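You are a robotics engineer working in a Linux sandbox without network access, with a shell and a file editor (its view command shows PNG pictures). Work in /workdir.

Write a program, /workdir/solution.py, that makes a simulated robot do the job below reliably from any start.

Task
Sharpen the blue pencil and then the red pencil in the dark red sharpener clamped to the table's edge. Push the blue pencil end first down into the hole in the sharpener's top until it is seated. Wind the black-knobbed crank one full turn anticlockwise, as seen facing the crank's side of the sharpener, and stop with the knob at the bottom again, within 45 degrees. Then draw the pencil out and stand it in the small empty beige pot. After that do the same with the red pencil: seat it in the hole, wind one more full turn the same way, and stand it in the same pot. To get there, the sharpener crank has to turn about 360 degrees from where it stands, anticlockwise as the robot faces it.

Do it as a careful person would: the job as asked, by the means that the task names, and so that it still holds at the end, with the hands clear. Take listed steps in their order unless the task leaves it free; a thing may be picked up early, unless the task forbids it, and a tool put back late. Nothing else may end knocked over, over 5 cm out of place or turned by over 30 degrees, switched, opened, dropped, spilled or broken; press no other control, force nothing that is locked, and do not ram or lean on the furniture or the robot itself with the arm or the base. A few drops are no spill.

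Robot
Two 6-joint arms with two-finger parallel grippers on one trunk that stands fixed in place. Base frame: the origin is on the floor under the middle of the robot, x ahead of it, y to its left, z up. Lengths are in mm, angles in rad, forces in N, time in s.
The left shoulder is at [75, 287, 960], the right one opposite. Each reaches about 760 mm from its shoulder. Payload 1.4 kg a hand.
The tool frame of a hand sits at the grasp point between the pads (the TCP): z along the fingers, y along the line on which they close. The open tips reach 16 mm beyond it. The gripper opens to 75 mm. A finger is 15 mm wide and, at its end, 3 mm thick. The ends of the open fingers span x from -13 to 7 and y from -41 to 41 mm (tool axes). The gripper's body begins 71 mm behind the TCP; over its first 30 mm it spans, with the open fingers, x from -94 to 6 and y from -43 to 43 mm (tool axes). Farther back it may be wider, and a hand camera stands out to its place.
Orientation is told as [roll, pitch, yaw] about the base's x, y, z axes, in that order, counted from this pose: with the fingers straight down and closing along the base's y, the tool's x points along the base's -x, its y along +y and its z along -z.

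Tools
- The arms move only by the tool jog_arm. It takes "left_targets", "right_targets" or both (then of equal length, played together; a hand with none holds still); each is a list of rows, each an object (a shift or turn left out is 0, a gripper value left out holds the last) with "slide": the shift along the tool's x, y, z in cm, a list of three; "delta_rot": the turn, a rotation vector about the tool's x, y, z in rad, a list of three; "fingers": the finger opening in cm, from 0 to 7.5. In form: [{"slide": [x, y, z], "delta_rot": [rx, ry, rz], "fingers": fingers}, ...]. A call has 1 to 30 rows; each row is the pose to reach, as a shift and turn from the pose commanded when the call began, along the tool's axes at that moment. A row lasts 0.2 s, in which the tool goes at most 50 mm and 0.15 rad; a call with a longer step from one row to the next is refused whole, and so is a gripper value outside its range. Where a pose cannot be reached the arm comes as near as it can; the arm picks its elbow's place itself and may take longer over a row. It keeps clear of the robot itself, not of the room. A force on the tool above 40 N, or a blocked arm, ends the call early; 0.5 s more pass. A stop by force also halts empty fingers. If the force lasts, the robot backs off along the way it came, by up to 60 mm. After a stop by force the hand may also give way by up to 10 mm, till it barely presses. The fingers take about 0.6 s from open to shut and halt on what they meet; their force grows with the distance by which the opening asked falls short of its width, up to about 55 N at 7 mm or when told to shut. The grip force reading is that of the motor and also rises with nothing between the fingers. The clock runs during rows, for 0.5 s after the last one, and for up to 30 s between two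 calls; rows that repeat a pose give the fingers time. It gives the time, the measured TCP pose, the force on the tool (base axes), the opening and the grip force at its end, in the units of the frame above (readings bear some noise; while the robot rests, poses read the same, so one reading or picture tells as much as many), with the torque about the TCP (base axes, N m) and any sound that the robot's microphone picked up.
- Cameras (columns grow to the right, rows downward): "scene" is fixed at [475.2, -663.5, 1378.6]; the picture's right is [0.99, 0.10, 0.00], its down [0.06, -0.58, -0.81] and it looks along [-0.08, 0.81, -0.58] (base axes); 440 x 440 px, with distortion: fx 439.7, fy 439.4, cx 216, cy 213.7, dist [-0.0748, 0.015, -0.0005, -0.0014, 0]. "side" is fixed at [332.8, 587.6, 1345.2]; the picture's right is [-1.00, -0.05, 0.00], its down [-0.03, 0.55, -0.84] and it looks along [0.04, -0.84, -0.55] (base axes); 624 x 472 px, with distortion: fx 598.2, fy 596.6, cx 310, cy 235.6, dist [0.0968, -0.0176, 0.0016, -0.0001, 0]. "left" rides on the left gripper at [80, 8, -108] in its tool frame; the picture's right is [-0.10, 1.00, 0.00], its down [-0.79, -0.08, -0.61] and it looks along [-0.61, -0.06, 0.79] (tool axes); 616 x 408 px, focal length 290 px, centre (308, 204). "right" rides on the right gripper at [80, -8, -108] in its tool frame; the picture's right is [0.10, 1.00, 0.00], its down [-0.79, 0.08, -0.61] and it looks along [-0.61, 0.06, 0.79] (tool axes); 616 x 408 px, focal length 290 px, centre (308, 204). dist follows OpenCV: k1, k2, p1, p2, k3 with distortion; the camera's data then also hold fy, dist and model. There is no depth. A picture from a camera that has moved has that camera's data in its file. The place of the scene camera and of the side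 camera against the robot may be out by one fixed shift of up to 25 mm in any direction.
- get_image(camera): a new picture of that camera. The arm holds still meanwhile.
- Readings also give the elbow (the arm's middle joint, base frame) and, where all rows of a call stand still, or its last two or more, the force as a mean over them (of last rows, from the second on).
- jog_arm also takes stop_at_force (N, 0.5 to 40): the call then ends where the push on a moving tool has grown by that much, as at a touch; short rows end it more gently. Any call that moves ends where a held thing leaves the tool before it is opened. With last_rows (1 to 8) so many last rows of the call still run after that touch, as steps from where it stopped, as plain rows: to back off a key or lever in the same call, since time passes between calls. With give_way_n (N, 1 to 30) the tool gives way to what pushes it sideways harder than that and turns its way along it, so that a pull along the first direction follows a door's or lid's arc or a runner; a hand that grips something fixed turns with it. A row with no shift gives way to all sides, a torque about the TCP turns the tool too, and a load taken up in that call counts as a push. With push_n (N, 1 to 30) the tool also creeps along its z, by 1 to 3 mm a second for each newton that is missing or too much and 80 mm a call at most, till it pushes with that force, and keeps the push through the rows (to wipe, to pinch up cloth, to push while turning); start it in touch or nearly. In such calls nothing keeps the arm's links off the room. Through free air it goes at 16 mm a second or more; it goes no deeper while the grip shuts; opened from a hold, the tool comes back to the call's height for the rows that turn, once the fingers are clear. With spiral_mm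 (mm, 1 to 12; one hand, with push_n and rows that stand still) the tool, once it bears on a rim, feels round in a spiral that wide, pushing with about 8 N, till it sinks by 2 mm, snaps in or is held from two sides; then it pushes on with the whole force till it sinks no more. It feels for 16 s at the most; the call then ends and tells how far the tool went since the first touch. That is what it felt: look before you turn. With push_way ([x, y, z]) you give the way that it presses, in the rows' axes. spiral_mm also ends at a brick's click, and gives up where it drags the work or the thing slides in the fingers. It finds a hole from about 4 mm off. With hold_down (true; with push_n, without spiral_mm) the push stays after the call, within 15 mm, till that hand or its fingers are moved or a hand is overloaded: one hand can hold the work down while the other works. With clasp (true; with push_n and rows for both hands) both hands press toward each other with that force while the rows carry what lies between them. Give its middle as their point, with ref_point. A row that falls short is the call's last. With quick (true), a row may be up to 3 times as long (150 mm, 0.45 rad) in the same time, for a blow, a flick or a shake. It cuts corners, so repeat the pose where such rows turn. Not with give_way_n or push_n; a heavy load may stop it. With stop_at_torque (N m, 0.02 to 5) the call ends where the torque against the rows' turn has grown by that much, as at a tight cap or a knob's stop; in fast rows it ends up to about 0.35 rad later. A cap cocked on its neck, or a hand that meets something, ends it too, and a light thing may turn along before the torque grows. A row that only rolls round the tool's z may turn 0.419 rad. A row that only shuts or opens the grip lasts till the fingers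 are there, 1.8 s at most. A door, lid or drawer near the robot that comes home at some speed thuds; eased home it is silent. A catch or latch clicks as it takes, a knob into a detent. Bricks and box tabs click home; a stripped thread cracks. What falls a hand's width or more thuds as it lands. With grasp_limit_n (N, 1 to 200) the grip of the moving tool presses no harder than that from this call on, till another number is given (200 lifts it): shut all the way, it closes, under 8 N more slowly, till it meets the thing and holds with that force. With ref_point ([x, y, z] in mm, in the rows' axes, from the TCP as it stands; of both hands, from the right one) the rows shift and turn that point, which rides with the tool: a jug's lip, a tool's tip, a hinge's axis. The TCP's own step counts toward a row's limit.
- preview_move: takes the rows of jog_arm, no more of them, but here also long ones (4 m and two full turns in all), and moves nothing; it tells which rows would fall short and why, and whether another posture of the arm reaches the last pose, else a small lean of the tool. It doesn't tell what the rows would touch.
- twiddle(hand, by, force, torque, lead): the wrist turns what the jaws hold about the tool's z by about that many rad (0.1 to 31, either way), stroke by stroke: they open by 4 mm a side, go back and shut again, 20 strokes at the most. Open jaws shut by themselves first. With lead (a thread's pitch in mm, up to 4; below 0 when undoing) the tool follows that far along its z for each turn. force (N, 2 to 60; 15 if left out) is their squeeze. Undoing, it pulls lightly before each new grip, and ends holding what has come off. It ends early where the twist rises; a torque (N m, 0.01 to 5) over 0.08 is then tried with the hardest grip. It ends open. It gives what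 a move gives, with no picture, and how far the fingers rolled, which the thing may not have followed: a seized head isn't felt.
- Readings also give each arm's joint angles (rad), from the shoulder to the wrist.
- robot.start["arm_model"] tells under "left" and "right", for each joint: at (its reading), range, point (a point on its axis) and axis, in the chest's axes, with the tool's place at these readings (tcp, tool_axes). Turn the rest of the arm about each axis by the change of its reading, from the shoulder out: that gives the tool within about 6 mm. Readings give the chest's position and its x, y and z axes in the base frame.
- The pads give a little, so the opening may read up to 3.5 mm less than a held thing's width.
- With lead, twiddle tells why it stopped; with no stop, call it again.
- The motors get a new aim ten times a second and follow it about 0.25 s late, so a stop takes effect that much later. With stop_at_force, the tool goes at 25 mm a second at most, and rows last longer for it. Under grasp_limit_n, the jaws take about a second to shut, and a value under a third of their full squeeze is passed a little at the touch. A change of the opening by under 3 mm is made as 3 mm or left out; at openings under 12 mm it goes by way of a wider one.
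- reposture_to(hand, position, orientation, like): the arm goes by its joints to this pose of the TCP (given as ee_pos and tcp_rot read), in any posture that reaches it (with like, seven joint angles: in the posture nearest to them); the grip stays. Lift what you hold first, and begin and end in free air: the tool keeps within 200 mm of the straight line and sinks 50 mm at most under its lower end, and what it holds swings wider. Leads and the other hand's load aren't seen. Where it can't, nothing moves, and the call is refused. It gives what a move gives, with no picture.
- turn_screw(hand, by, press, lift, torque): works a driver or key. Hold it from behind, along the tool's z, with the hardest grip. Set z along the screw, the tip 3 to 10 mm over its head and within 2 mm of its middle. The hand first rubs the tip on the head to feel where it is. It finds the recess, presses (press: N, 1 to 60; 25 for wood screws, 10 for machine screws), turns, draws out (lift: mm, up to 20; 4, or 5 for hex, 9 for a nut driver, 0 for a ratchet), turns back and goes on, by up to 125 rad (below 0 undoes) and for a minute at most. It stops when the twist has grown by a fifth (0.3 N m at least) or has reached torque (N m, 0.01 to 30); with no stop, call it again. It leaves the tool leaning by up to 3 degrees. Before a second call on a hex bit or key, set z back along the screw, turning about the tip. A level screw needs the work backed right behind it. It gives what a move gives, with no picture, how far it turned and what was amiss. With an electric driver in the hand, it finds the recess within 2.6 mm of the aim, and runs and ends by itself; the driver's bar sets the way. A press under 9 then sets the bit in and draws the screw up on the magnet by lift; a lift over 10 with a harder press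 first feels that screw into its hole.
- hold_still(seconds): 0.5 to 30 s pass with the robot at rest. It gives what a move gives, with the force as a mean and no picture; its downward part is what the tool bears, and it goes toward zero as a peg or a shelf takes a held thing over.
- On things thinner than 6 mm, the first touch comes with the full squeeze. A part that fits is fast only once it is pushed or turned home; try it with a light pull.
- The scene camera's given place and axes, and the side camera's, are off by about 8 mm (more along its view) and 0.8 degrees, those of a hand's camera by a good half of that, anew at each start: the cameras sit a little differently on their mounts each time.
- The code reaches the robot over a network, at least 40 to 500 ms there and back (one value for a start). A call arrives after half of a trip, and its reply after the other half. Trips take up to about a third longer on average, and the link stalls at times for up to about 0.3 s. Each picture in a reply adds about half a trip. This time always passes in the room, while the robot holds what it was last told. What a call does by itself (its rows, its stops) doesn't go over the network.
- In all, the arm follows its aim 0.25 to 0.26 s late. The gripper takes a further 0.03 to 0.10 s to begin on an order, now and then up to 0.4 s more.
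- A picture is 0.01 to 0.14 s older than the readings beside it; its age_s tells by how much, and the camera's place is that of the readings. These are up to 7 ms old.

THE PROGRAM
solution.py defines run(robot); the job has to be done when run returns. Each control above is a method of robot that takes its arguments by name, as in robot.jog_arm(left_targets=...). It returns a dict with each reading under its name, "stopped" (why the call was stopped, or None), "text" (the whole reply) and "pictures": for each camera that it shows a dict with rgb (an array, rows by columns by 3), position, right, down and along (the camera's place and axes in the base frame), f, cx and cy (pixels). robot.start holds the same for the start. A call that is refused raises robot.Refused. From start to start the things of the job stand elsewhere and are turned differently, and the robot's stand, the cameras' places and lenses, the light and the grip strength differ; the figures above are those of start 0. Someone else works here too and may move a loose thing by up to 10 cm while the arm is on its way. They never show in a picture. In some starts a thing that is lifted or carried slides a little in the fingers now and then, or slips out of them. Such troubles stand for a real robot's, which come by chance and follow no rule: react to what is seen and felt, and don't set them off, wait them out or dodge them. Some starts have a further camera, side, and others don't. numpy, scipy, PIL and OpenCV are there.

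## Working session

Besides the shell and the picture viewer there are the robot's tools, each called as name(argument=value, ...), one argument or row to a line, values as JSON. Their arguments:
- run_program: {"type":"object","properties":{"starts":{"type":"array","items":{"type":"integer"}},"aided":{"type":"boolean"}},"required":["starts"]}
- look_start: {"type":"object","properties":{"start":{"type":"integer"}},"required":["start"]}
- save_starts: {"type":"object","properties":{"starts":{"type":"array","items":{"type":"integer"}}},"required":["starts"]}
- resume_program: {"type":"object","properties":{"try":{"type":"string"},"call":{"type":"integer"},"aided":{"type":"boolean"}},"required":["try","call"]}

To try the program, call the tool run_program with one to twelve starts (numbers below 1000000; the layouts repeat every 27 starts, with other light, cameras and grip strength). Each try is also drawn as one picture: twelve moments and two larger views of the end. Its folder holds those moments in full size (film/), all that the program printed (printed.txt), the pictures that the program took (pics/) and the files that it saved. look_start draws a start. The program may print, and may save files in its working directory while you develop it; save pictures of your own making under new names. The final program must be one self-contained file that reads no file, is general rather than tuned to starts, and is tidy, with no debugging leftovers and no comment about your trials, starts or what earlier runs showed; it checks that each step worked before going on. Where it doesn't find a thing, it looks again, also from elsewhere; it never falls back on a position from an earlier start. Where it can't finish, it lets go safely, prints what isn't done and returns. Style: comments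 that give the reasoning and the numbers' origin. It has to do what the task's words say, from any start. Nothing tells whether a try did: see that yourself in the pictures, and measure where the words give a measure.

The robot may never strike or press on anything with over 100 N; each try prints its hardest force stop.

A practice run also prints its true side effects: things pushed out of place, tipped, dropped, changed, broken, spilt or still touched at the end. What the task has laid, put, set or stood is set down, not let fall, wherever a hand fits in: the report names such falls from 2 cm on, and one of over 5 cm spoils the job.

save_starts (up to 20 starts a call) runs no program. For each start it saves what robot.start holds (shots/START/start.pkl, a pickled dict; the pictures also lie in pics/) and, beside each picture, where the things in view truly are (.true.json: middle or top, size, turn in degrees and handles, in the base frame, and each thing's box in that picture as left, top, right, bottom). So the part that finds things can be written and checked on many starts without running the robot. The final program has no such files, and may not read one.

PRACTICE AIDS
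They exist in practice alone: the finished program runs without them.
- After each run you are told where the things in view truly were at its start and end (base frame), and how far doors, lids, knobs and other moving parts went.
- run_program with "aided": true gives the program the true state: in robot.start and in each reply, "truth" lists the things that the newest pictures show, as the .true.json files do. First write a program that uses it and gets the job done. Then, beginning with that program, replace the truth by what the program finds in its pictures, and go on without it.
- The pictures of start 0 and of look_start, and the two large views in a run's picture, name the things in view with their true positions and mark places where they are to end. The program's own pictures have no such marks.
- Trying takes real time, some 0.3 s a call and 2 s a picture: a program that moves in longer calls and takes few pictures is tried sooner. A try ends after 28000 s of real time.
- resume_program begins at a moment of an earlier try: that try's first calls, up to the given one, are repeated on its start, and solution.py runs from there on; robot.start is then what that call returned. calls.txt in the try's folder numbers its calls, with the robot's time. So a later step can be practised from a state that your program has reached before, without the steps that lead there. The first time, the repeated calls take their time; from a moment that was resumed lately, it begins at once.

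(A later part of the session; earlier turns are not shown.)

```bash
cd /workdir; sed -n 420,860p solution.py
```

```text
        return self.jog(commands[1:], fingers)

    def nudge(self, goal, mm=5):
        """Add to the command just what the hand lacks of the goal. Friction and sag, which
        hold the hand off its command by much the same over a short way, then drop out."""
        command = self.aim @ np.linalg.inv(self.read()) @ self.commands([goal])[0]
        return self.jog(between(self.aim, command, mm, 0.05))

    def shift(self, by, fingers=None):
        """Shift the command, unturned, in rows of 5 mm."""
        return self.jog(between(self.aim, shifted(self.aim, by), 5, 1), fingers)

    def settle(self, goal, within):
        """Nudge, twice at most, till the fingers (80 mm long) are that near to a goal."""
        for _ in range(2):
            shift, turn = gap(self.pose, goal)
            if np.linalg.norm(shift) + 80 * np.linalg.norm(turn) < within or self.nudge(goal):
                return

    def grip(self, width):
        self.jog([self.aim], width)


class Link:
    """The robot, with its newest readings."""

    def __init__(self, robot):
        self.robot, self.reply = robot, robot.start

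    def call(self, control, **arguments):
        try:
            self.reply = getattr(self.robot, control)(**arguments)
        except self.robot.Refused as why:
            raise Trouble(f"the robot refused {control}: {why}") from why
        return self.reply


# ---------------------------------------------------------------- cameras against the table

class Table:
    """Ties all cameras and both arms to the table top. The given camera poses are centimetres
    and degrees out, far too much for an 11 mm hole; the wood grain, which every camera sees,
    gives each picture's pose to about half a millimetre."""

    def __init__(self, views, arms):
        self.arms, self.views = arms, views
        self.height = 750.0     # the usual for a table: a weak hint that the fit may overrule
        grains = [Grain(view, self.height) for view in views]
        pairs = {}
        for a, b in itertools.combinations(range(len(views)), 2):
            found = match_marks(grains[a].spots(self.height), grains[a].looks,
                                grains[b].spots(self.height), grains[b].looks, 90)
            if len(found):
                pairs[a, b] = found
        if len(pairs) < len(views):
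            raise Trouble("the pictures could not be matched on the table top")
        self.adjust(grains, pairs)
        self.fixed = {view.name: view.pose for view in views if view.q is None}
        self.marks = [(grain.spots(self.height), grain.looks) for grain in grains
                      if grain.view.q is not None]
        for grain in grains:
            if grain.view.q is not None:
                self.teach(grain.view, grain.flat[::20], grain.spots(self.height)[::20])

    def adjust(self, grains, pairs):
        """Fit the table's height, the arms' errors and every camera pose to the matched marks."""
        first, second, flat_a, flat_b = [], [], [], []
        for (a, b), found in pairs.items():
            found = found[::len(found) // 80 + 1]
            first += [a] * len(found)
            second += [b] * len(found)
            flat_a.append(grains[a].flat[found[:, 0]])
            flat_b.append(grains[b].flat[found[:, 1]])
        flat_a, flat_b = np.concatenate(flat_a), np.concatenate(flat_b)
        n = len(ERROR_SPREAD)

        def unpack(x):
            changes = dict(zip(SIDES, x[1:1 + 2 * n].reshape(2, n) * ERROR_SPREAD))
            poses = []
            for view, own in zip(self.views, x[1 + 2 * n:].reshape(-1, 6)):
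                if view.q is None:      # a fixed camera is out by some 20 mm and 0.8 degrees
                    poses.append(view.given @ small_pose(own[:3] * 20, own[3:] * 0.014))
                else:
                    arm = self.arms[view.name]
                    poses.append(arm.true_camera(view.q, arm.errors + changes[view.name],
                                                 own * PLAY_SPREAD))
            return self.height + 4 * x[0], changes, np.array(poses)

        def handed_over(flat, poses, height):
            rays = np.einsum("nij,nj->ni", poses[second, :3, :3], np.insert(flat, 2, 1.0, axis=1))
            return flat_view(poses[first], on_plane(poses[second, :3, 3], rays, height))

        # A mark is good to half a pixel in either picture; both errors are counted in the first.
        poses = np.array([view.pose for view in self.views])
        noise = 0.5 / np.array([view.focal[0] for view in self.views])
        spread = np.stack([handed_over(flat_b + noise[second, None] * step, poses, self.height)
                           - handed_over(flat_b, poses, self.height) for step in np.eye(2)], -1)
        cover = spread @ spread.transpose(0, 2, 1) + noise[first, None, None] ** 2 * np.eye(2)
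        weights = np.linalg.inv(np.linalg.cholesky(cover))

        def residuals(x, shape):
            height, changes, poses = unpack(x)
            off = np.einsum("nij,nj->ni", weights, handed_over(flat_b, poses, height) - flat_a)
            return np.concatenate([shape(off), tamed(x[:1]), x[1 + 2 * n:]]
                                  + [self.arms[s].firmness @ changes[s] for s in SIDES])

        x = np.zeros(1 + 2 * n + 6 * len(self.views))
        for shape in (lambda off: off.ravel() / 10, tamed):     # roughly first, then in earnest
            fit = least_squares(residuals, x, args=(shape,), max_nfev=10, ftol=1e-4)
            x = fit.x
        self.height, _, poses = unpack(x)
        for view, pose in zip(self.views, poses):
            view.pose = pose

    def teach(self, view, flat, spots):
        """Correct a hand's view, and its arm, by marks of known place. The marks share the
        errors of their map, so all together count as no more than 40."""
        arm = self.arms[view.name]
        share = min(1.0, np.sqrt(40 / len(flat)))
        arm.learn(lambda errors, play: share * tamed(
            (flat_view(arm.true_camera(view.q, errors, play), spots) - flat) * view.focal / 0.6))
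        view.pose = arm.true_camera(view.q, arm.errors, arm.play)

    def locate(self, view):
        """Give a new view its true pose: by the grain where it shows, else by the arm alone."""
        if view.q is None:
            view.pose = self.fixed[view.name]
            return
        arm = self.arms[view.name]
        view.pose = arm.true_camera(view.q, arm.errors, np.zeros(6))
        grain = Grain(view, self.height)
        here = grain.spots(self.height)
        flat, spots = [], []
        for known, looks in self.marks:
            found = match_marks(here, grain.looks, known, looks, 20)
            flat += list(grain.flat[found[:, 0]])
            spots += list(known[found[:, 1]])
        if flat:
            self.teach(view, np.array(flat), np.array(spots))


# ---------------------------------------------------------------- finding things

# Sizes of the things (mm), measured in pictures that had been tied to the table.
PENCIL_LENGTH, PENCIL_WIDTH = 175.0, 7.5
FUNNEL_HEIGHT, FUNNEL_RADIUS, CROWN_RADIUS, BORE_DEPTH = 100.0, 10.5, 20.0, 38.0
KNOB_HEIGHT, KNOB_RADIUS, KNOB_OUT, CRANK_RADIUS = 22.0, 8.0, 66.0, 36.0
POT_HEIGHT, POT_INSIDE, POT_OUTSIDE, POT_FLOOR = 80.0, 28.0, 33.0, 6.0


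def tint(view, colour):
    """How red, blue, black or pale each pixel is. The first two are 0 for grey and for wood,
    whose green lies midway between its red and blue, and about 0.2 for the paints."""
    r, g, b = blur(view.rgb, 0.6).transpose(2, 0, 1)
    light = r + g + b + 40      # the 40 keeps the grain of dark pixels from passing as colour
    if colour == "red":
        return np.maximum(np.minimum(r - 2 * g + b, r - b) / light, 0)
    if colour == "blue":
        return np.maximum((b - r) / light, 0)
    if colour == "black":
        return np.clip(2 - 12 * np.abs(r - b) / light, 0, 1) * np.clip(2.5 - light / 200, 0, 1)
    return np.log(light) / 3


def likeness(image, rings, step):
    """Normalised correlation with a round pattern, given as (from radius, to radius, value)."""
    size = int(rings[-1][1] / step) + 1
    radius = step * np.hypot(*np.mgrid[-size:size + 1, -size:size + 1])
    parts = [np.clip(np.minimum(radius - a + step * (a == 0), b - radius) / step + 0.5, 0, 1)
             for a, b, _ in rings]
    mask = sum(parts) / np.sum(parts)
    pattern = sum(part * ring[2] for part, ring in zip(parts, rings)) / np.sum(parts)
    mean = pattern.sum()
    pattern = (pattern - mean * mask) / np.sqrt(mean - mean ** 2)
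    spread = cv2.filter2D(image ** 2, -1, mask) - cv2.filter2D(image, -1, mask) ** 2
    return cv2.filter2D(image, -1, pattern) / np.sqrt(np.maximum(spread, 0) + 0.02 ** 2)


def find_round(views, images, rings, centre, reach, step, ball=False):
    """The place within reach (x, y, z) of centre on which most views agree for a level circle
    or a ball, and each view's likeness there. Sharper views count for more."""
    places = centre + np.stack(np.meshgrid(
        *[step * np.arange(-(r // step), r // step + 1) for r in reach], indexing="ij"), -1)
    votes, total = np.zeros((len(views),) + places.shape[:3]), 0
    for vote, view, image in zip(votes, views, images):
        sight = view.eye - centre
        normal = unit(sight) if ball else UP
        if normal @ unit(sight) < 0.25:     # too flat a view of the circle
            continue
        across = unit(np.cross(normal, [1.0, 0.01, 0.0]))
        plane = step * np.array([across, np.cross(normal, across)])
        rays = places - view.eye
        met = (sight - rays * (sight @ normal / (rays @ normal))[..., None]) @ plane.T / step ** 2
        margin = rings[-1][1] / step + 2
        low, high = np.floor(met.min((0, 1, 2)) - margin), met.max((0, 1, 2)) + margin
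        grid = np.dstack(np.mgrid[low[0]:high[0], low[1]:high[1]])
        like = likeness(view.sample(image, centre + grid @ plane), rings, step)
        vote[:] = ndimage.map_coordinates(like, np.moveaxis(met - low, -1, 0), order=1)
        total = total + np.maximum(vote, 0) ** 2 * min(1.0, view.focal[0] / np.linalg.norm(sight))
    best = np.unravel_index(np.argmax(total), places.shape[:3])
    return places[best], votes[(slice(None),) + best]


def find_hole(views, height):
    """The middle of the funnel's rim, or None. The sharpener is the one red thing that is tall:
    only there do all views meet red 75 mm up. Its funnel is a bare disc in a red crown."""
    reds = [np.minimum(tint(view, "red"), 0.12) for view in views]
    tall = blur(sum(view.from_above(red / 0.12 - 2 * view.wood() * (red < 0.06), height + 75)
                    for view, red in zip(views, reds)), 10)
    spot = np.unravel_index(np.argmax(tall), tall.shape)
    hole = np.array([GRID_X[spot], GRID_Y[spot], height + FUNNEL_HEIGHT])
    rings = [(0, FUNNEL_RADIUS, 0), (FUNNEL_RADIUS, CROWN_RADIUS - 2, 1)]
    hole, _ = find_round(views, reds, rings, hole, (30, 30, 16), 1.5)
    hole, votes = find_round(views, reds, rings, hole, (3, 3, 3), 0.3)
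    return hole if np.sum(votes > 0.5) >= 2 else None


def find_knob(views, near, reach):
    """The middle of the crank's knob, a black ball, or None. A single view is enough where
    the reach leaves no play along its line of sight."""
    blacks = [tint(view, "black") for view in views]
    rings = [(0, KNOB_RADIUS, 1), (KNOB_RADIUS, KNOB_RADIUS + 5, 0)]
    knob, _ = find_round(views, blacks, rings, near, reach, 1.5, ball=True)
    knob, votes = find_round(views, blacks, rings, knob, np.minimum(reach, 3), 0.5, ball=True)
    return knob if np.sum(votes > 0.5) >= min(2, len(views)) else None


def find_pot(views, near, reach):
    """The middle of the pot's rim, or None. The rim faces the lamps, so it is a ring paler
    than what lies on either side."""
    pales = [tint(view, "pale") for view in views]
    rings = [(POT_INSIDE - 6, POT_INSIDE, 0), (POT_INSIDE, POT_OUTSIDE, 1),
             (POT_OUTSIDE, POT_OUTSIDE + 4, 0)]
    pot, _ = find_round(views, pales, rings, near, reach, 2.0)
    pot, votes = find_round(views, pales, rings, pot, (4, 4, 4), 0.8)
    return pot if np.sum(votes > 0.3) >= 2 else None


def ridge(image, step):
    """What a pencil's width of each row has more than the stronger of its two sides."""
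    core = ndimage.uniform_filter1d(image, int(5 / step) | 1, axis=1)
    side = round(8 / step)
    return np.maximum(core - np.maximum(np.roll(core, side, 1), np.roll(core, -side, 1)), 0)


def find_lying(views, colour, height):
    """Both ends, roughly, of the best stripe of that colour and a pencil's length on the table."""
    height += PENCIL_WIDTH / 2
    top = sum(view.from_above(np.minimum(tint(view, colour), 0.15), height) for view in views)
    top = cv2.copyMakeBorder(blur(top, 1)[::2, ::2], 120, 120, 70, 70, cv2.BORDER_CONSTANT)
    best = (-1, None)
    for angle in np.arange(0, 180, 2.0):
        turn = cv2.getRotationMatrix2D((top.shape[1] / 2, top.shape[0] / 2), angle, 1)
        score = cv2.blur(ridge(cv2.warpAffine(top, turn, top.shape[::-1]), 2),
                         (1, int(PENCIL_LENGTH / 2)))
        _, most, _, (column, row) = cv2.minMaxLoc(score)
        if most > best[0]:
            ends = [[column, row + way * PENCIL_LENGTH / 4, 1] for way in (-1, 1)]
            best = (most, ends @ cv2.invertAffineTransform(turn).T)
    spots = 2 * (best[1][:, ::-1] - [120, 70]) + [GRID_X[0, 0], GRID_Y[0, 0]]
    return np.insert(spots, 2, height, axis=1)


ALONG = np.arange(-70.0, PENCIL_LENGTH + 70)       # stations (mm) from a pencil's first end


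def strip(view, image, ends, reach):
    """The picture straightened along a pencil, at 1 mm along and 0.5 mm across, and the
    points at which it was read."""
    way = unit(ends[1] - ends[0])
    across = unit(np.cross(way, ends[0] - view.eye))
    offsets = np.arange(-reach - 12, reach + 12.1, 0.5)
    points = ends[0] + ALONG[:, None, None] * way + offsets[:, None] * across
    return view.sample(image, points), points


def trace(view, image, ends, reach):
    """Two points on sight lines that meet the pencil's axis, if 35 mm of it show within reach."""
    band, points = strip(view, image, ends, reach)
    crest = np.minimum(ridge(band, 0.5), 0.1)
    crest[:, :24] = crest[:, -24:] = 0
    weight = np.where((ALONG > 0) & (ALONG < PENCIL_LENGTH), 1, 0.3)
    rows, middle = np.arange(len(ALONG)), len(ALONG) / 2
    best = (0, None)
    for slope in np.arange(-reach, reach + 0.1) * 4 / PENCIL_LENGTH:
        shear = np.array([[1, -slope, slope * middle], [0, 1, 0]])
        sums = weight @ cv2.warpAffine(crest, shear, crest.shape[::-1])
        if sums.max() > best[0]:
            best = (sums.max(), np.argmax(sums) + slope * (rows - middle))
    if best[1] is None:
        return None
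    columns = np.clip(np.round(best[1]).astype(int)[:, None] + np.arange(-16, 17), 0,
                      band.shape[1] - 1)
    height = crest[rows, columns[:, 16]]
    good = ndimage.binary_erosion(height > max(0.025, 0.5 * height.max()), np.ones(7))
    if good.sum() < 35 - 6:
        return None
    # The flanks are taken at half height, so that a gleaming face doesn't pull the middle aside.
    cut = band[rows[:, None], columns][good]
    floor = np.maximum(cut[:, :3].mean(1), cut[:, -3:].mean(1))[:, None]
    cut = np.clip((cut - floor) / (np.ptp(cut, axis=1, keepdims=True) + 1e-3), 0.15, 0.5) - 0.1499
    rows, centres = rows[good], np.sum(cut * columns[good], 1) / cut.sum(1)
    for limit in (3, 1.5):
        line = np.polyfit(rows, centres, 1)
        off = np.abs(np.polyval(line, rows) - centres)
        keep = off <= max(limit, np.percentile(off, 70))
        rows, centres = rows[keep], centres[keep]
    rows = np.percentile(rows, [10, 90]).astype(int)
    across = points[0, 1] - points[0, 0]
    return points[rows, 0] + np.polyval(line, rows)[:, None] * across


def find_pencil(views, colour, ends, doubt, reach, witnesses=1, least=30):
    """Both ends of the pencil that is within reach of a guess, or None. doubt(ends) gives the
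    residuals of what else is known of its place. So many witnesses among the views must agree
    on it and show at least that much of its length."""
    images = [tint(view, colour) for view in views]
    traces = {i: trace(view, images[i], ends, reach) for i, view in enumerate(views)}
    traces = {i: points for i, points in traces.items() if points is not None}
    way = unit(ends[1] - ends[0])
    across = np.linalg.svd(way[None])[2][1:]

    def misses(line, i):
        rays = traces[i] - views[i].eye
        # Half a millimetre for the view's pose, and as much as 0.4 pixels cover.
        spread = 0.5 + 0.4 * np.linalg.norm(rays, axis=1) / views[i].focal[0]
        return unit(np.cross(rays, line[1] - line[0])) @ (line[0] - views[i].eye) / spread

    def residuals(x):
        line = ends + x.reshape(2, 2) @ across
        return np.concatenate([doubt(line)] + [tamed(misses(line, i)) for i in traces])

    while traces:
        line = ends + least_squares(residuals, np.zeros(4)).x.reshape(2, 2) @ across
        worst = max(traces, key=lambda i: np.abs(misses(line, i)).max())
        if np.abs(misses(line, worst)).max() < 4:
            break
        del traces[worst]
    if len(traces) < witnesses:
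        return None
    start = find_start([views[i] for i in traces], [images[i] for i in traces], line, least)
    if start is None:
        return None
    return line[0] + np.outer([start, start + PENCIL_LENGTH], unit(line[1] - line[0]))


def find_start(views, images, line, least):
    """The station at which a pencil on a known line begins: the one that takes in most of what
    shows. Where hidden ends leave a choice, it is the nearest to the guess."""
    sharpness = [view.focal[0] / np.linalg.norm(line[0] - view.eye) for view in views]
    shown, bare = np.zeros((2, len(ALONG)), bool)
    for view, image, sharp in zip(views, images, sharpness):
        crest = ridge(strip(view, image, line, 2)[0], 0.5)[:, 24:-24].max(1)
        if sharp > 0.7 * max(sharpness) and crest.max() > 0.02:     # blur draws a pencil out
            shown |= crest > 0.5 * np.median(crest[crest > 0.02])
            # Nothing like wood can hide a pencil that lies flat, so there wood rules it out.
            if abs(line[1, 2] - line[0, 2]) < 30:
                bare |= strip(view, view.wood(), line, 2)[0][:, 24:-24].min(1) > 0.9
    shown = ndimage.binary_opening(shown, np.ones(4))
    window = np.ones(int(PENCIL_LENGTH))
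    support = np.convolve(np.where(shown, 1.0, -1.0 * bare), window, "valid")
    starts = ALONG[:len(support)] - 0.5
    best = np.argmax(support - 0.1 * np.abs(starts))
    return starts[best] if support[best] >= least else None


# ---------------------------------------------------------------- keeping clear

# The hand as balls (x, y, z, radius in tool axes), drawn round it as the fixed cameras show it.
# A finger's y counts outward from its pad; its first two balls may go down to the table.
FINGER_BALLS = np.array([[-3, 2, 11, 7], [-5, 5, -8, 9], [-15, 9, -33, 15], [-10, 18, -58, 17],
                         [-45, 15, -55, 18], [-82, 15, -62, 14]], float)
HAND_BALLS = np.array([[-78, -28, -85, 19], [-78, 28, -85, 19], [-10, -28, -85, 19],
                       [-10, 28, -85, 19], [-44, 0, -115, 32], [-44, 0, -155, 32],
                       [-44, 0, -195, 34], [-100, 0, -190, 40], [10, 0, -115, 12],
                       [45, 0, -115, 12], [86, 0, -116, 22]], float)
FOREARM = np.full(6, 42.0)      # radii of a row of balls from the wrist to the elbow
# The sharpener as upright rounded blocks (middle, half sides, rounding, height), seen from its
# hole with the crank on the negative first axis: body, dome, crank, knob, drawer knob, clamp.
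SHARPENER = [((0, 0), (29, 34), 4, 64),
             ((0, 0), (0, 0), 28, FUNNEL_HEIGHT),
             ((-40, 0), (7, 0), 3, 62),
             ((-60, 0), (6, 0), KNOB_RADIUS, KNOB_HEIGHT + KNOB_RADIUS),
             ((0, -42), (0, 6), 6, 28),
             ((0, 44), (0, 6), 4, 40)]
CELL = 8.0      # mm, the grain of the map of things


def pencil_points(ends):
    return np.linspace(ends[0], ends[1], 15)


def arm_balls(arm, q, width, held=None):
    """Middles and radii of balls that fill an arm from the elbow on, and a pencil that it holds.
    They come in the order pencil, fingers from their tips on, hand, forearm."""
    fingers = FINGER_BALLS + [0, width / 2, 0, 0]
    balls = [np.stack([fingers, fingers * [1, -1, 1, 1]], 1).reshape(-1, 4), HAND_BALLS]
    if held is not None:
        balls.insert(0, np.insert(pencil_points(held), 3, PENCIL_WIDTH / 2, axis=1))
    balls = np.concatenate(balls)
    tool, joints, _ = arm.chain.place(q)
    share = np.linspace(0, 1, len(FOREARM))[:, None]
    forearm = joints[..., 3:4, :] * (1 - share) + joints[..., 2:3, :] * share
    return (np.concatenate([carry(tool, balls[:, :3]), forearm], -2),
            np.concatenate([balls[:, 3], FOREARM]))


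def padded(radii):
    """Radii for keeping the arms apart. Each may be 8 mm off, and the robot's own guard stops
    a move that takes the other arm within some 60 mm of a forearm."""
    return radii + 8 + 40 * (np.arange(len(radii)) >= len(radii) - len(FOREARM))


class Room:
    """What stands on the table. The things of the job are known shapes; anything else is
    whatever space no camera could see the wood through."""

    def __init__(self, views, height, hole, knob, pot, pencils):
        self.height, self.hole, self.knob, self.pot = height, hole, knob, pot
        self.pencils = pencils  # ends of the pencils that are in no hand, by colour
        self.corner = np.array([GRID_X[0, 0], GRID_Y[0, 0], height + CELL / 2])
        shape = (int(GRID_X.shape[0] / CELL), int(GRID_X.shape[1] / CELL), int(230 / CELL))
        self.cells = self.corner + CELL * np.moveaxis(np.indices(shape), 0, -1)
        # Within 25 mm of a known thing, what hides the wood is taken to be that thing itself.
        self.empty, self.witnesses = self.known(self.cells) < 25, np.zeros(shape)
        self.carve(views)

    def carve(self, views):
        """Clear the cells through which these views see wood, and map the distance to the rest."""
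        shape = self.empty.shape
        for view in views:
            # Under warm light white passes for wood, but it is far paler than the wood beside it.
            r, _, b = blur(view.rgb, 1.0).transpose(2, 0, 1)
            depth, wood = 1 - b / (r + 1), view.wood()
            if wood.mean() < 0.15:
                continue
            wood &= depth > 0.85 * np.median(depth[wood])
            layers = np.dstack([ndimage.binary_erosion(wood), tint(view, "black") < 0.5])
            sight = view.sample(layers, self.cells.reshape(shape[0], -1, 3)).reshape(shape + (2,))
            self.empty |= sight[..., 0] > 0.5
            # Black is the robot itself, and a flat line of sight would end on a wall anyway.
```

```bash
cd /workdir; sed -n 860,1240p solution.py
```

```text
            # Black is the robot itself, and a flat line of sight would end on a wall anyway.
            self.witnesses += sight[..., 1] * (unit(view.eye - self.cells)[..., 2] > 0.35)
        full = ~self.empty & (self.witnesses > 1.5)
        # Nothing floats: a cell counts within 40 mm beside and 64 mm above a solid column.
        solid = np.logical_and.accumulate(full, axis=2).sum(2)
        solid = ndimage.grey_dilation(np.where(solid > 2, solid + 8, 0), size=11)
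        full &= np.arange(shape[2]) < solid[..., None]
        parts, _ = ndimage.label(full)
        full &= np.isin(parts, parts[..., 0])
        self.free = ndimage.distance_transform_edt(~full) * CELL - CELL / 2

    def known(self, points):
        """Distance from the sharpener, the pot and the pencils."""
        inward = unit((self.hole - self.knob) * [1, 1, 0])
        local = (points - self.hole) @ np.column_stack([inward, np.cross(UP, inward)])
        parts = [(local - middle, *rest) for middle, *rest in SHARPENER]
        parts.append(((points - self.pot)[..., :2], (0, 0), POT_OUTSIDE, POT_HEIGHT))
        distances = []
        for offset, half, radius, top in parts:
            out = np.linalg.norm(np.maximum(np.abs(offset) - half, 0), axis=-1) - radius
            over = points[..., 2] - self.height - top
            distances.append(np.hypot(np.maximum(out, 0), np.maximum(over, 0))
                             + np.minimum(np.maximum(out, over), 0))
        for ends in self.pencils.values():
            distances.append(cKDTree(pencil_points(ends)).query(points)[0] - PENCIL_WIDTH / 2)
        return np.min(distances, 0)

    def distance(self, points):
        """Distance from anything on the table."""
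        index = np.moveaxis((points - self.corner) / CELL, -1, 0)
        above = np.maximum(index[2] - self.free.shape[2], 0) * CELL
        return np.minimum(self.known(points), above + ndimage.map_coordinates(
            self.free, index, order=1, mode="nearest"))

    def clearance(self, arm, q, width, held=None, other=(), touching=False):
        """The least distance of an arm at these joint angles from the things, the table and the
        other arm, given as its balls. If touching, fingertips and pencil may meet the table."""
        middles, radii = arm_balls(arm, q, width, held)
        above = middles[..., 2] - self.height
        if touching:
            above[..., :-len(FOREARM) - len(HAND_BALLS) - 2 * (len(FINGER_BALLS) - 2)] = np.inf
        room = np.minimum(self.distance(middles), above) - radii
        for middle, radius in zip(*other):
            apart = np.linalg.norm(middles - middle, axis=-1)
            room = np.minimum(room, apart - radius - padded(radii))
        return room.min(-1)

    def ease(self, arm, poses, width, held=None, other=()):
        """How comfortably an arm works in these poses: 1 with 30 mm of room and 0.2 rad to spare
        in every joint, 0 where it touches something or a joint is at its end."""
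        q, miss = arm.chain.solve(np.array(poses), arm.chain.rest_q)
        ease = np.minimum(self.clearance(arm, q, width, held, other, touching=True) / 30,
                          arm.slack(q) / 0.2)
        return np.where(miss < 1, np.minimum(ease, 1), -9)

    def route(self, arm, goal, width, other, chance):
        """Poses along a free way for a hand to a goal, or None. The legs are straight in the
        joints' angles, so they stay within reach. They leave and arrive directly, from above or
        along the fingers, and if none of that is free they go by a point picked at random."""
        stages = [[pose, shifted(pose, 50 * UP), shifted(pose, 110 * UP), backed(pose, 50)]
                  for pose in (arm.pose, goal)]
        q, miss = arm.chain.solve(np.array(stages), arm.chain.rest_q)
        if miss[:, 0].max() > 1:
            return None
        outs, ins = map(np.array, zip(*itertools.product(q[0, miss[0] < 1], q[1, miss[1] < 1])))
        best = (-np.inf, None)
        for attempt in range(25):
            via = (outs + ins) / 2 + chance.normal(0, min(0.06 * attempt, 0.35), outs.shape)
            corners = np.broadcast_arrays(q[0, 0], outs, via, ins, q[1, 0])
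            paths = np.concatenate([np.linspace(a, b, count, axis=1) for a, b, count in
                                    zip(corners, corners[1:], (7, 16, 16, 7))], 1)
            tool = arm.chain.tool(paths)
            gone = np.cumsum(np.linalg.norm(np.diff(tool, axis=1, prepend=tool[:, :1])[..., :3, :]
                                            * [100, 100, 100, 1], axis=(2, 3)), 1)
            # 0.08 rad in a joint count as 30 mm of room. The trunk begins 200 mm behind the work.
            room = np.min([self.clearance(arm, paths, width, arm.held, other),
                           375 * arm.slack(paths), tool[..., 0, 3] - GRID_X[0, 0],
                           420 - np.abs(tool[..., 1, 3])], 0)
            # 25 mm are asked, but near its ends a route can't be much roomier than they are.
            asked = np.minimum(25, np.minimum(room[:, :1] + 0.3 * gone,
                                              room[:, -1:] + 0.3 * (gone[:, -1:] - gone)) - 5)
            lack = np.minimum(room - asked, 0).min(1)
            i = np.argmax(lack - gone[:, -1] / 200)
            best = max(best, (lack[i], tool[i], gone[i]), key=lambda route: route[0])
            if best[0] > -1:
                break
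        lack, poses, gone = best
        if lack < -13:      # half of the room asked for is still more than an arm strays
            return None
        # One pose for every 24 mm of the way is enough to follow its bends.
        return [poses[k] for k in np.nonzero(np.diff(gone // 24, prepend=0))[0]] + [goal]


# ---------------------------------------------------------------- the job

# Hand poses (place, heading, pitch), 250 mm above the table, that show its near part from all
# sides. The last two stops are only for what the first two leave unseen.
SURVEY = [{"left": ([370, 130, 1000], -25, 20), "right": ([370, -130, 1000], 25, 20)},
          {"left": ([480, 200, 1000], -75, 25), "right": ([490, -150, 1020], -10, 28)},
          {"left": ([330, 170, 1020], -50, 0), "right": ([450, -260, 1040], 60, 20)},
          {"left": ([420, 230, 1040], -10, 15), "right": ([300, -100, 1010], -15, 0)}]
# Where an idle hand waits, out of the other's way and with the work in view.
ASIDE = {"left": ([360, 260, 1020], -45, 15), "right": ([360, -270, 1020], 35, 15)}
# Each hand likes to come from its own side, so that the other can look on at a right angle.
OWN_HEADING = {"left": -45, "right": 45}
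HEADINGS = np.arange(-120.0, 121, 10)
HOVER = 60.0        # mm short of a grip, from where the hand's camera sees 150 mm round it
NARROW = 24.0       # mm: an opening that takes a pencil with 8 mm to spare on either side
WIDE = 40.0         # mm: the opening for a standing pencil, whose top is free to sway
PAD = np.array([-3.0, 0.0, 2.0])    # the middle of the pads (tool axes)
STROKE = 60.0       # degrees of crank for one grip: the wrist can roll about 90 there
POT_DEPTH = POT_HEIGHT - POT_FLOOR


def bring(held, tip, way, heading):
    """The hand's pose that puts a held pencil's lower end at tip and points it along way."""
    own = unit(held[1] - held[0])
    axes = hand_pose(np.zeros(3), heading, np.degrees(np.arctan2(-own[0], -own[2])))[:3, :3]
    turn = np.cross(axes @ own, way)
    turn *= np.arctan2(np.linalg.norm(turn), axes @ own @ way) / (np.linalg.norm(turn) + 1e-9)
    axes = Rotation.from_rotvec(turn).as_matrix() @ axes
    return make_pose(axes, tip - axes @ held[0])


def in_hand(pose, ends):
    """Points of the base frame in the tool axes of a hand at that pose."""
    return carry(np.linalg.inv(pose), ends)


def upright(mouth, depth):
    """The ends of a pencil that stands plumb and that deep in an opening."""
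    return mouth + np.outer([-depth, PENCIL_LENGTH - depth], UP)


def off_middle(ends, mouth):
    """By how much (x, y) an upright pencil's line passes the middle of a level opening."""
    return (on_plane(ends[0], ends[1] - ends[0], mouth[2]) - mouth)[:2]


def inside(ends, mouth, radius, depth):
    """Whether a pencil goes through an opening and ends at least that far below it."""
    return bool(ends[1, 2] > mouth[2] and ends[0, 2] < mouth[2] - depth
                and np.linalg.norm(off_middle(ends, mouth)) < radius)


class Job:
    """The steps of the task, and what is known of its state."""

    def __init__(self, robot):
        self.robot, self.link = robot, Link(robot)
        self.arms = {side: Arm(self.link, side) for side in SIDES}
        self.fixed = [name for name in robot.start["pictures"] if name not in SIDES]
        self.table = self.room = None
        self.angle = 0.0        # degrees that the crank has been wound
        self.sharp = []         # the colours that have had their turn
        self.potted = []        # those that were last seen standing in the pot after it
        self.chance = np.random.default_rng(0)
        self.setbacks = 0       # how often the latest trouble has come with this pencil

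    def other(self, arm):
        return self.arms[SIDES[arm.side == "left"]]

    def shaken(self, scores):
        """After a setback, chance tips close choices, so that no failure is repeated exactly."""
        return scores + self.chance.normal(0, 0.06 * self.setbacks, np.shape(scores))

    # ---- looking

    def view(self, name, data):
        view = View(name, data)
        if name in SIDES:
            view.q = self.arms[name].q
        if self.table:
            self.table.locate(view)
        return view

    def look(self, *names):
        return [self.view(name, self.robot.get_image(camera=name)["pictures"][name])
                for name in names]

    def survey(self):
        """Look the table over, from more sides if need be, till the things of the job are found."""
        views = [self.view(name, data) for name, data in self.robot.start["pictures"].items()]
        for stop in SURVEY:
            for side in SIDES:
                self.arms[side].move(hand_pose(*stop[side]))
            views += self.look(*SIDES)
            if stop is not SURVEY[0]:
                try:
                    return self.map_room(views)
                except SETBACKS as why:
                    print(f"Looking again: {why}.")
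        raise Trouble("the things of the job were not found")

    def map_room(self, views):
        if self.table is None:
            for side in SIDES:
                self.arms[side].seat_camera([view for view in views if view.name == side])
            self.table = Table(views, self.arms)
        height = self.table.height
        hole = find_hole(views, height)
        pot = find_pot(views, np.array([GRID_X.mean(), GRID_Y.mean(), height + POT_HEIGHT]),
                       (330, 430, 4))
        if hole is None or pot is None:
            raise Trouble("the sharpener or the pot was not seen")
        # The crank faces the robot, give or take 30 degrees, with its knob at the bottom.
        knob = find_knob(views, hole + [-KNOB_OUT, 0, KNOB_HEIGHT - FUNNEL_HEIGHT], (12, 35, 9))
        pencils = {colour: self.see_lying(colour, views) for colour in COLOURS}
        if knob is None or any(ends is None for ends in pencils.values()):
            raise Trouble("the crank's knob or a pencil was not seen")
        self.room = Room(views, height, hole, knob, pot, pencils)

    def see_lying(self, colour, views):
        """The pencil that lies on the table, or None. Most of its length must show, since the
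        sharpener and other things have short stripes of the same colour."""
        guess = find_lying(views, colour, self.table.height)
        return find_pencil(views, colour, guess, lambda ends: (ends - guess)[:, 2] / 3, 15,
                           witnesses=2, least=0.7 * PENCIL_LENGTH)

    def see_standing(self, colour, views, mouth, depth, play):
        """The pencil that stands with that much play (mm) in an opening, or None."""
        def doubt(ends):
            return np.concatenate([off_middle(ends, mouth) / play,
                                   (ends[1] - mouth)[:2] / (4 * play)])

        ends = upright(mouth, depth)
        for reach in (15 + 2.5 * play, 10):
            ends = find_pencil(views, colour, ends, doubt, reach, witnesses=2)
            if ends is None:
                return None
        return ends if inside(ends, mouth, play + 5, 5) else None

    def see_in_hole(self, colour, views):
        return self.see_standing(colour, views, self.room.hole, BORE_DEPTH, 2)

    def see_in_pot(self, colour, views):
        return self.see_standing(colour, views, self.room.pot, POT_DEPTH,
                                 POT_INSIDE - PENCIL_WIDTH / 2)

    def see_pot(self, views):
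        """Find the pot anew, since someone may have moved it by 100 mm. Tells how far it went,
        or None if it doesn't show."""
        pot = find_pot(views, self.room.pot, (110, 110, 0))
        if pot is None:
            return None
        moved, self.room.pot = pot - self.room.pot, pot
        for ends in self.room.pencils.values():
            ends += moved * inside(ends, pot - moved, POT_OUTSIDE, 0)
        return np.linalg.norm(moved)

    def see_held(self, arm, colour, views, reach):
        """Measure the pencil in a hand. It lies between the pads, but may have slid and swung.
        Tells how far its lower end is from where it was thought to be, or None."""
        pose, held = arm.pose, arm.held

        def doubt(ends):
            ends = in_hand(pose, ends)
            swing = (ends - held)[:, [0, 2]] / [[30], [15]]
            return np.concatenate([ends[:, 1] / [6, 3], swing.ravel()])

        for within in (reach, 70):
            ends = find_pencil(views, colour, carry(pose, held), doubt, within)
            if ends is not None:
                arm.held = in_hand(pose, ends)
                return np.linalg.norm(arm.held[0] - held[0])
        return None

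    def search(self, colour):
        """Find a pencil that isn't where it was, from more and more sides. Till then the hands
        keep off the sharpener's top, where it may be standing."""
        pencils, views = self.room.pencils, []
        pencils[colour] = upright(self.room.hole, BORE_DEPTH)
        try:
            for stop in [ASIDE] + SURVEY:
                # The hand that is farther from the work goes first, and so makes room.
                for arm in sorted(self.arms.values(), key=lambda arm: -arm.pose[2, 3]):
                    self.travel(arm, hand_pose(*stop[arm.side]), OPEN)
                views += self.look(*SIDES) + (self.look(*self.fixed) if stop is ASIDE else [])
                self.see_pot(views)
                for see in (self.see_in_hole, self.see_in_pot, self.see_lying):
                    ends = see(colour, views)
                    if ends is not None:
                        self.room.carve(views)
                        return ends
        finally:
            del pencils[colour]
        raise Trouble(f"the {colour} pencil was not found")

    # ---- moving about

    def in_the_way(self, arm, *later):
        """The balls of an arm as it stands, and in poses that it is to take later."""
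        q = [arm.chain.solve(pose, arm.chain.rest_q)[0] for pose in (arm.pose, *later)]
        middles, radii = arm_balls(arm, np.array(q), max(arm.width, WIDE), arm.held)
        return middles.reshape(-1, 3), np.tile(padded(radii), len(q))

    def travel(self, arm, goal, fingers=None):
        """Take a hand to a pose through free air. The fingers are kept narrow on the way: they
        shut at its start and open at its end."""
        width = min(arm.width, fingers or OPEN)
        route = self.room.route(arm, goal, width, self.in_the_way(self.other(arm)), self.chance)
        if route is None:
            raise Trouble(f"the {arm.side} hand found no free way")
        if arm.move(*route, mm=40, rad=0.14, fingers=fingers and width):
            raise Trouble(f"the {arm.side} hand was stopped on its way")
        if fingers and fingers > width + 3:
            arm.grip(fingers)

    def step_aside(self, arm, *later):
        """Take a hand to where it waits, or farther out if the other needs that room, as it
        stands or for these later poses."""
        near = hand_pose(*ASIDE[arm.side])
        poses = [near, shifted(near, [-30, 120 * np.sign(near[1, 3]), 30])]
        ease = self.room.ease(arm, poses, OPEN, other=self.in_the_way(self.other(arm), *later))
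        aside = poses[int(ease[0] < 0 and ease[1] > ease[0])]
        if np.linalg.norm(gap(arm.pose, aside)[0]) > 25:
            self.travel(arm, aside)

    def watch(self, arm, target, heading, other):
        """Place an empty hand so that what stands at target shows between its open fingers,
        looking as nearly along heading as it can, or failing that from afar."""
        poses, scores = [hand_pose(*ASIDE[arm.side])], [-3]
        for turn, back in itertools.product(HEADINGS, (100, 140, 190, 260)):
            poses.append(hand_pose(target - back * level(turn) + (0.6 * back + 35) * UP, turn, 35))
            scores.append(-abs(turn - heading) / 80 - back / 400)
        ease = self.room.ease(arm, poses, OPEN, other=other)
        best = np.argmax(np.where(ease > 0.4, self.shaken(scores) + 2 * np.minimum(ease, 0.8), -9))
        self.travel(arm, poses[best], OPEN)

    # ---- planning

    def way_in(self, arm, held, to_pot):
        """The best way for a hand to leave a held pencil in the pot or else the sharpener: its
        merit, its ease, and the pencil's lower end, its direction and the hand's heading."""
        room = self.room
        if to_pot:
            # Set down 13 mm off the middle and leaning 8 degrees the same way, a pencil all but
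            # rests on the rim. If it toppled against it, the jolt could make its end skid.
            lines = [(room.pot - POT_DEPTH * UP + 13 * level(turn), unit(UP + 0.14 * level(turn)))
                     for turn in range(0, 360, 45)]
            width, rise = WIDE, POT_DEPTH + 45
        else:
            lines, width, rise = [(room.hole - BORE_DEPTH * UP, UP)], NARROW, BORE_DEPTH + 55
        ways = [(tip, way, heading) for tip, way in lines for heading in HEADINGS]
        poses = np.array([bring(held, *way) for way in ways])
        stages = [poses, shifted(poses, rise * UP), backed(poses, HOVER)]
        ease = room.ease(arm, stages, width).min(0)
        tips, leans, headings = map(np.array, zip(*ways))
        # A pencil that leans away from the robot leaves room for the next, which keeps off it.
        merit = ease - abs(headings - OWN_HEADING[arm.side]) / 200 + leans[:, 0]
        paths = tips[:, None] + np.linspace(0, PENCIL_LENGTH, 30)[:, None] * leans[:, None]
        for ends in room.pencils.values():
            apart = cKDTree(np.linspace(ends[0], ends[1], 60)).query(paths)[0].min(1)
            merit += np.minimum(apart - 2 * PENCIL_WIDTH, 0) / 8
        best = np.argmax(self.shaken(merit) + 9 * (ease > 0))
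        return merit[best], ease[best], ways[best]

    def choose_grip(self, colour, grips, width):
        """Of grips on a pencil, each as (grasp, pose on the way there, pencil in the hand,
        liking), the one that serves best both here and where the pencil is due next."""
        grasps, nears, holds, likes = map(np.array, zip(*grips))
        headings = heading_of(np.cross(grasps[:, :3, 1], UP).T)
        plans = []
        for arm in self.arms.values():
            taking = self.room.ease(arm, [grasps, nears, shifted(grasps, HOVER * UP)], width).min(0)
            liking = self.shaken(likes - abs(headings - OWN_HEADING[arm.side]) / 800)
            tried = set()       # many grips leave the pencil alike in the hand: the best will do
            for i in np.argsort(-taking - liking):
                hold = tuple(np.round(holds[i, :, ::2].ravel()))
                if hold not in tried and len(tried) < 20:
                    tried.add(hold)
                    merit, leaving, _ = self.way_in(arm, holds[i], colour in self.sharp)
                    least = min(taking[i], leaving)
                    score = least + (taking[i] + leaving) / 4 + liking[i] + merit - leaving
                    plans.append((least > 0, score, arm, grasps[i], holds[i]))
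        possible, _, *plan = max(plans, key=lambda plan: plan[:2])
        if not possible:
            raise Trouble(f"no hand can get at the {colour} pencil")
        return plan

    # ---- taking a pencil
```

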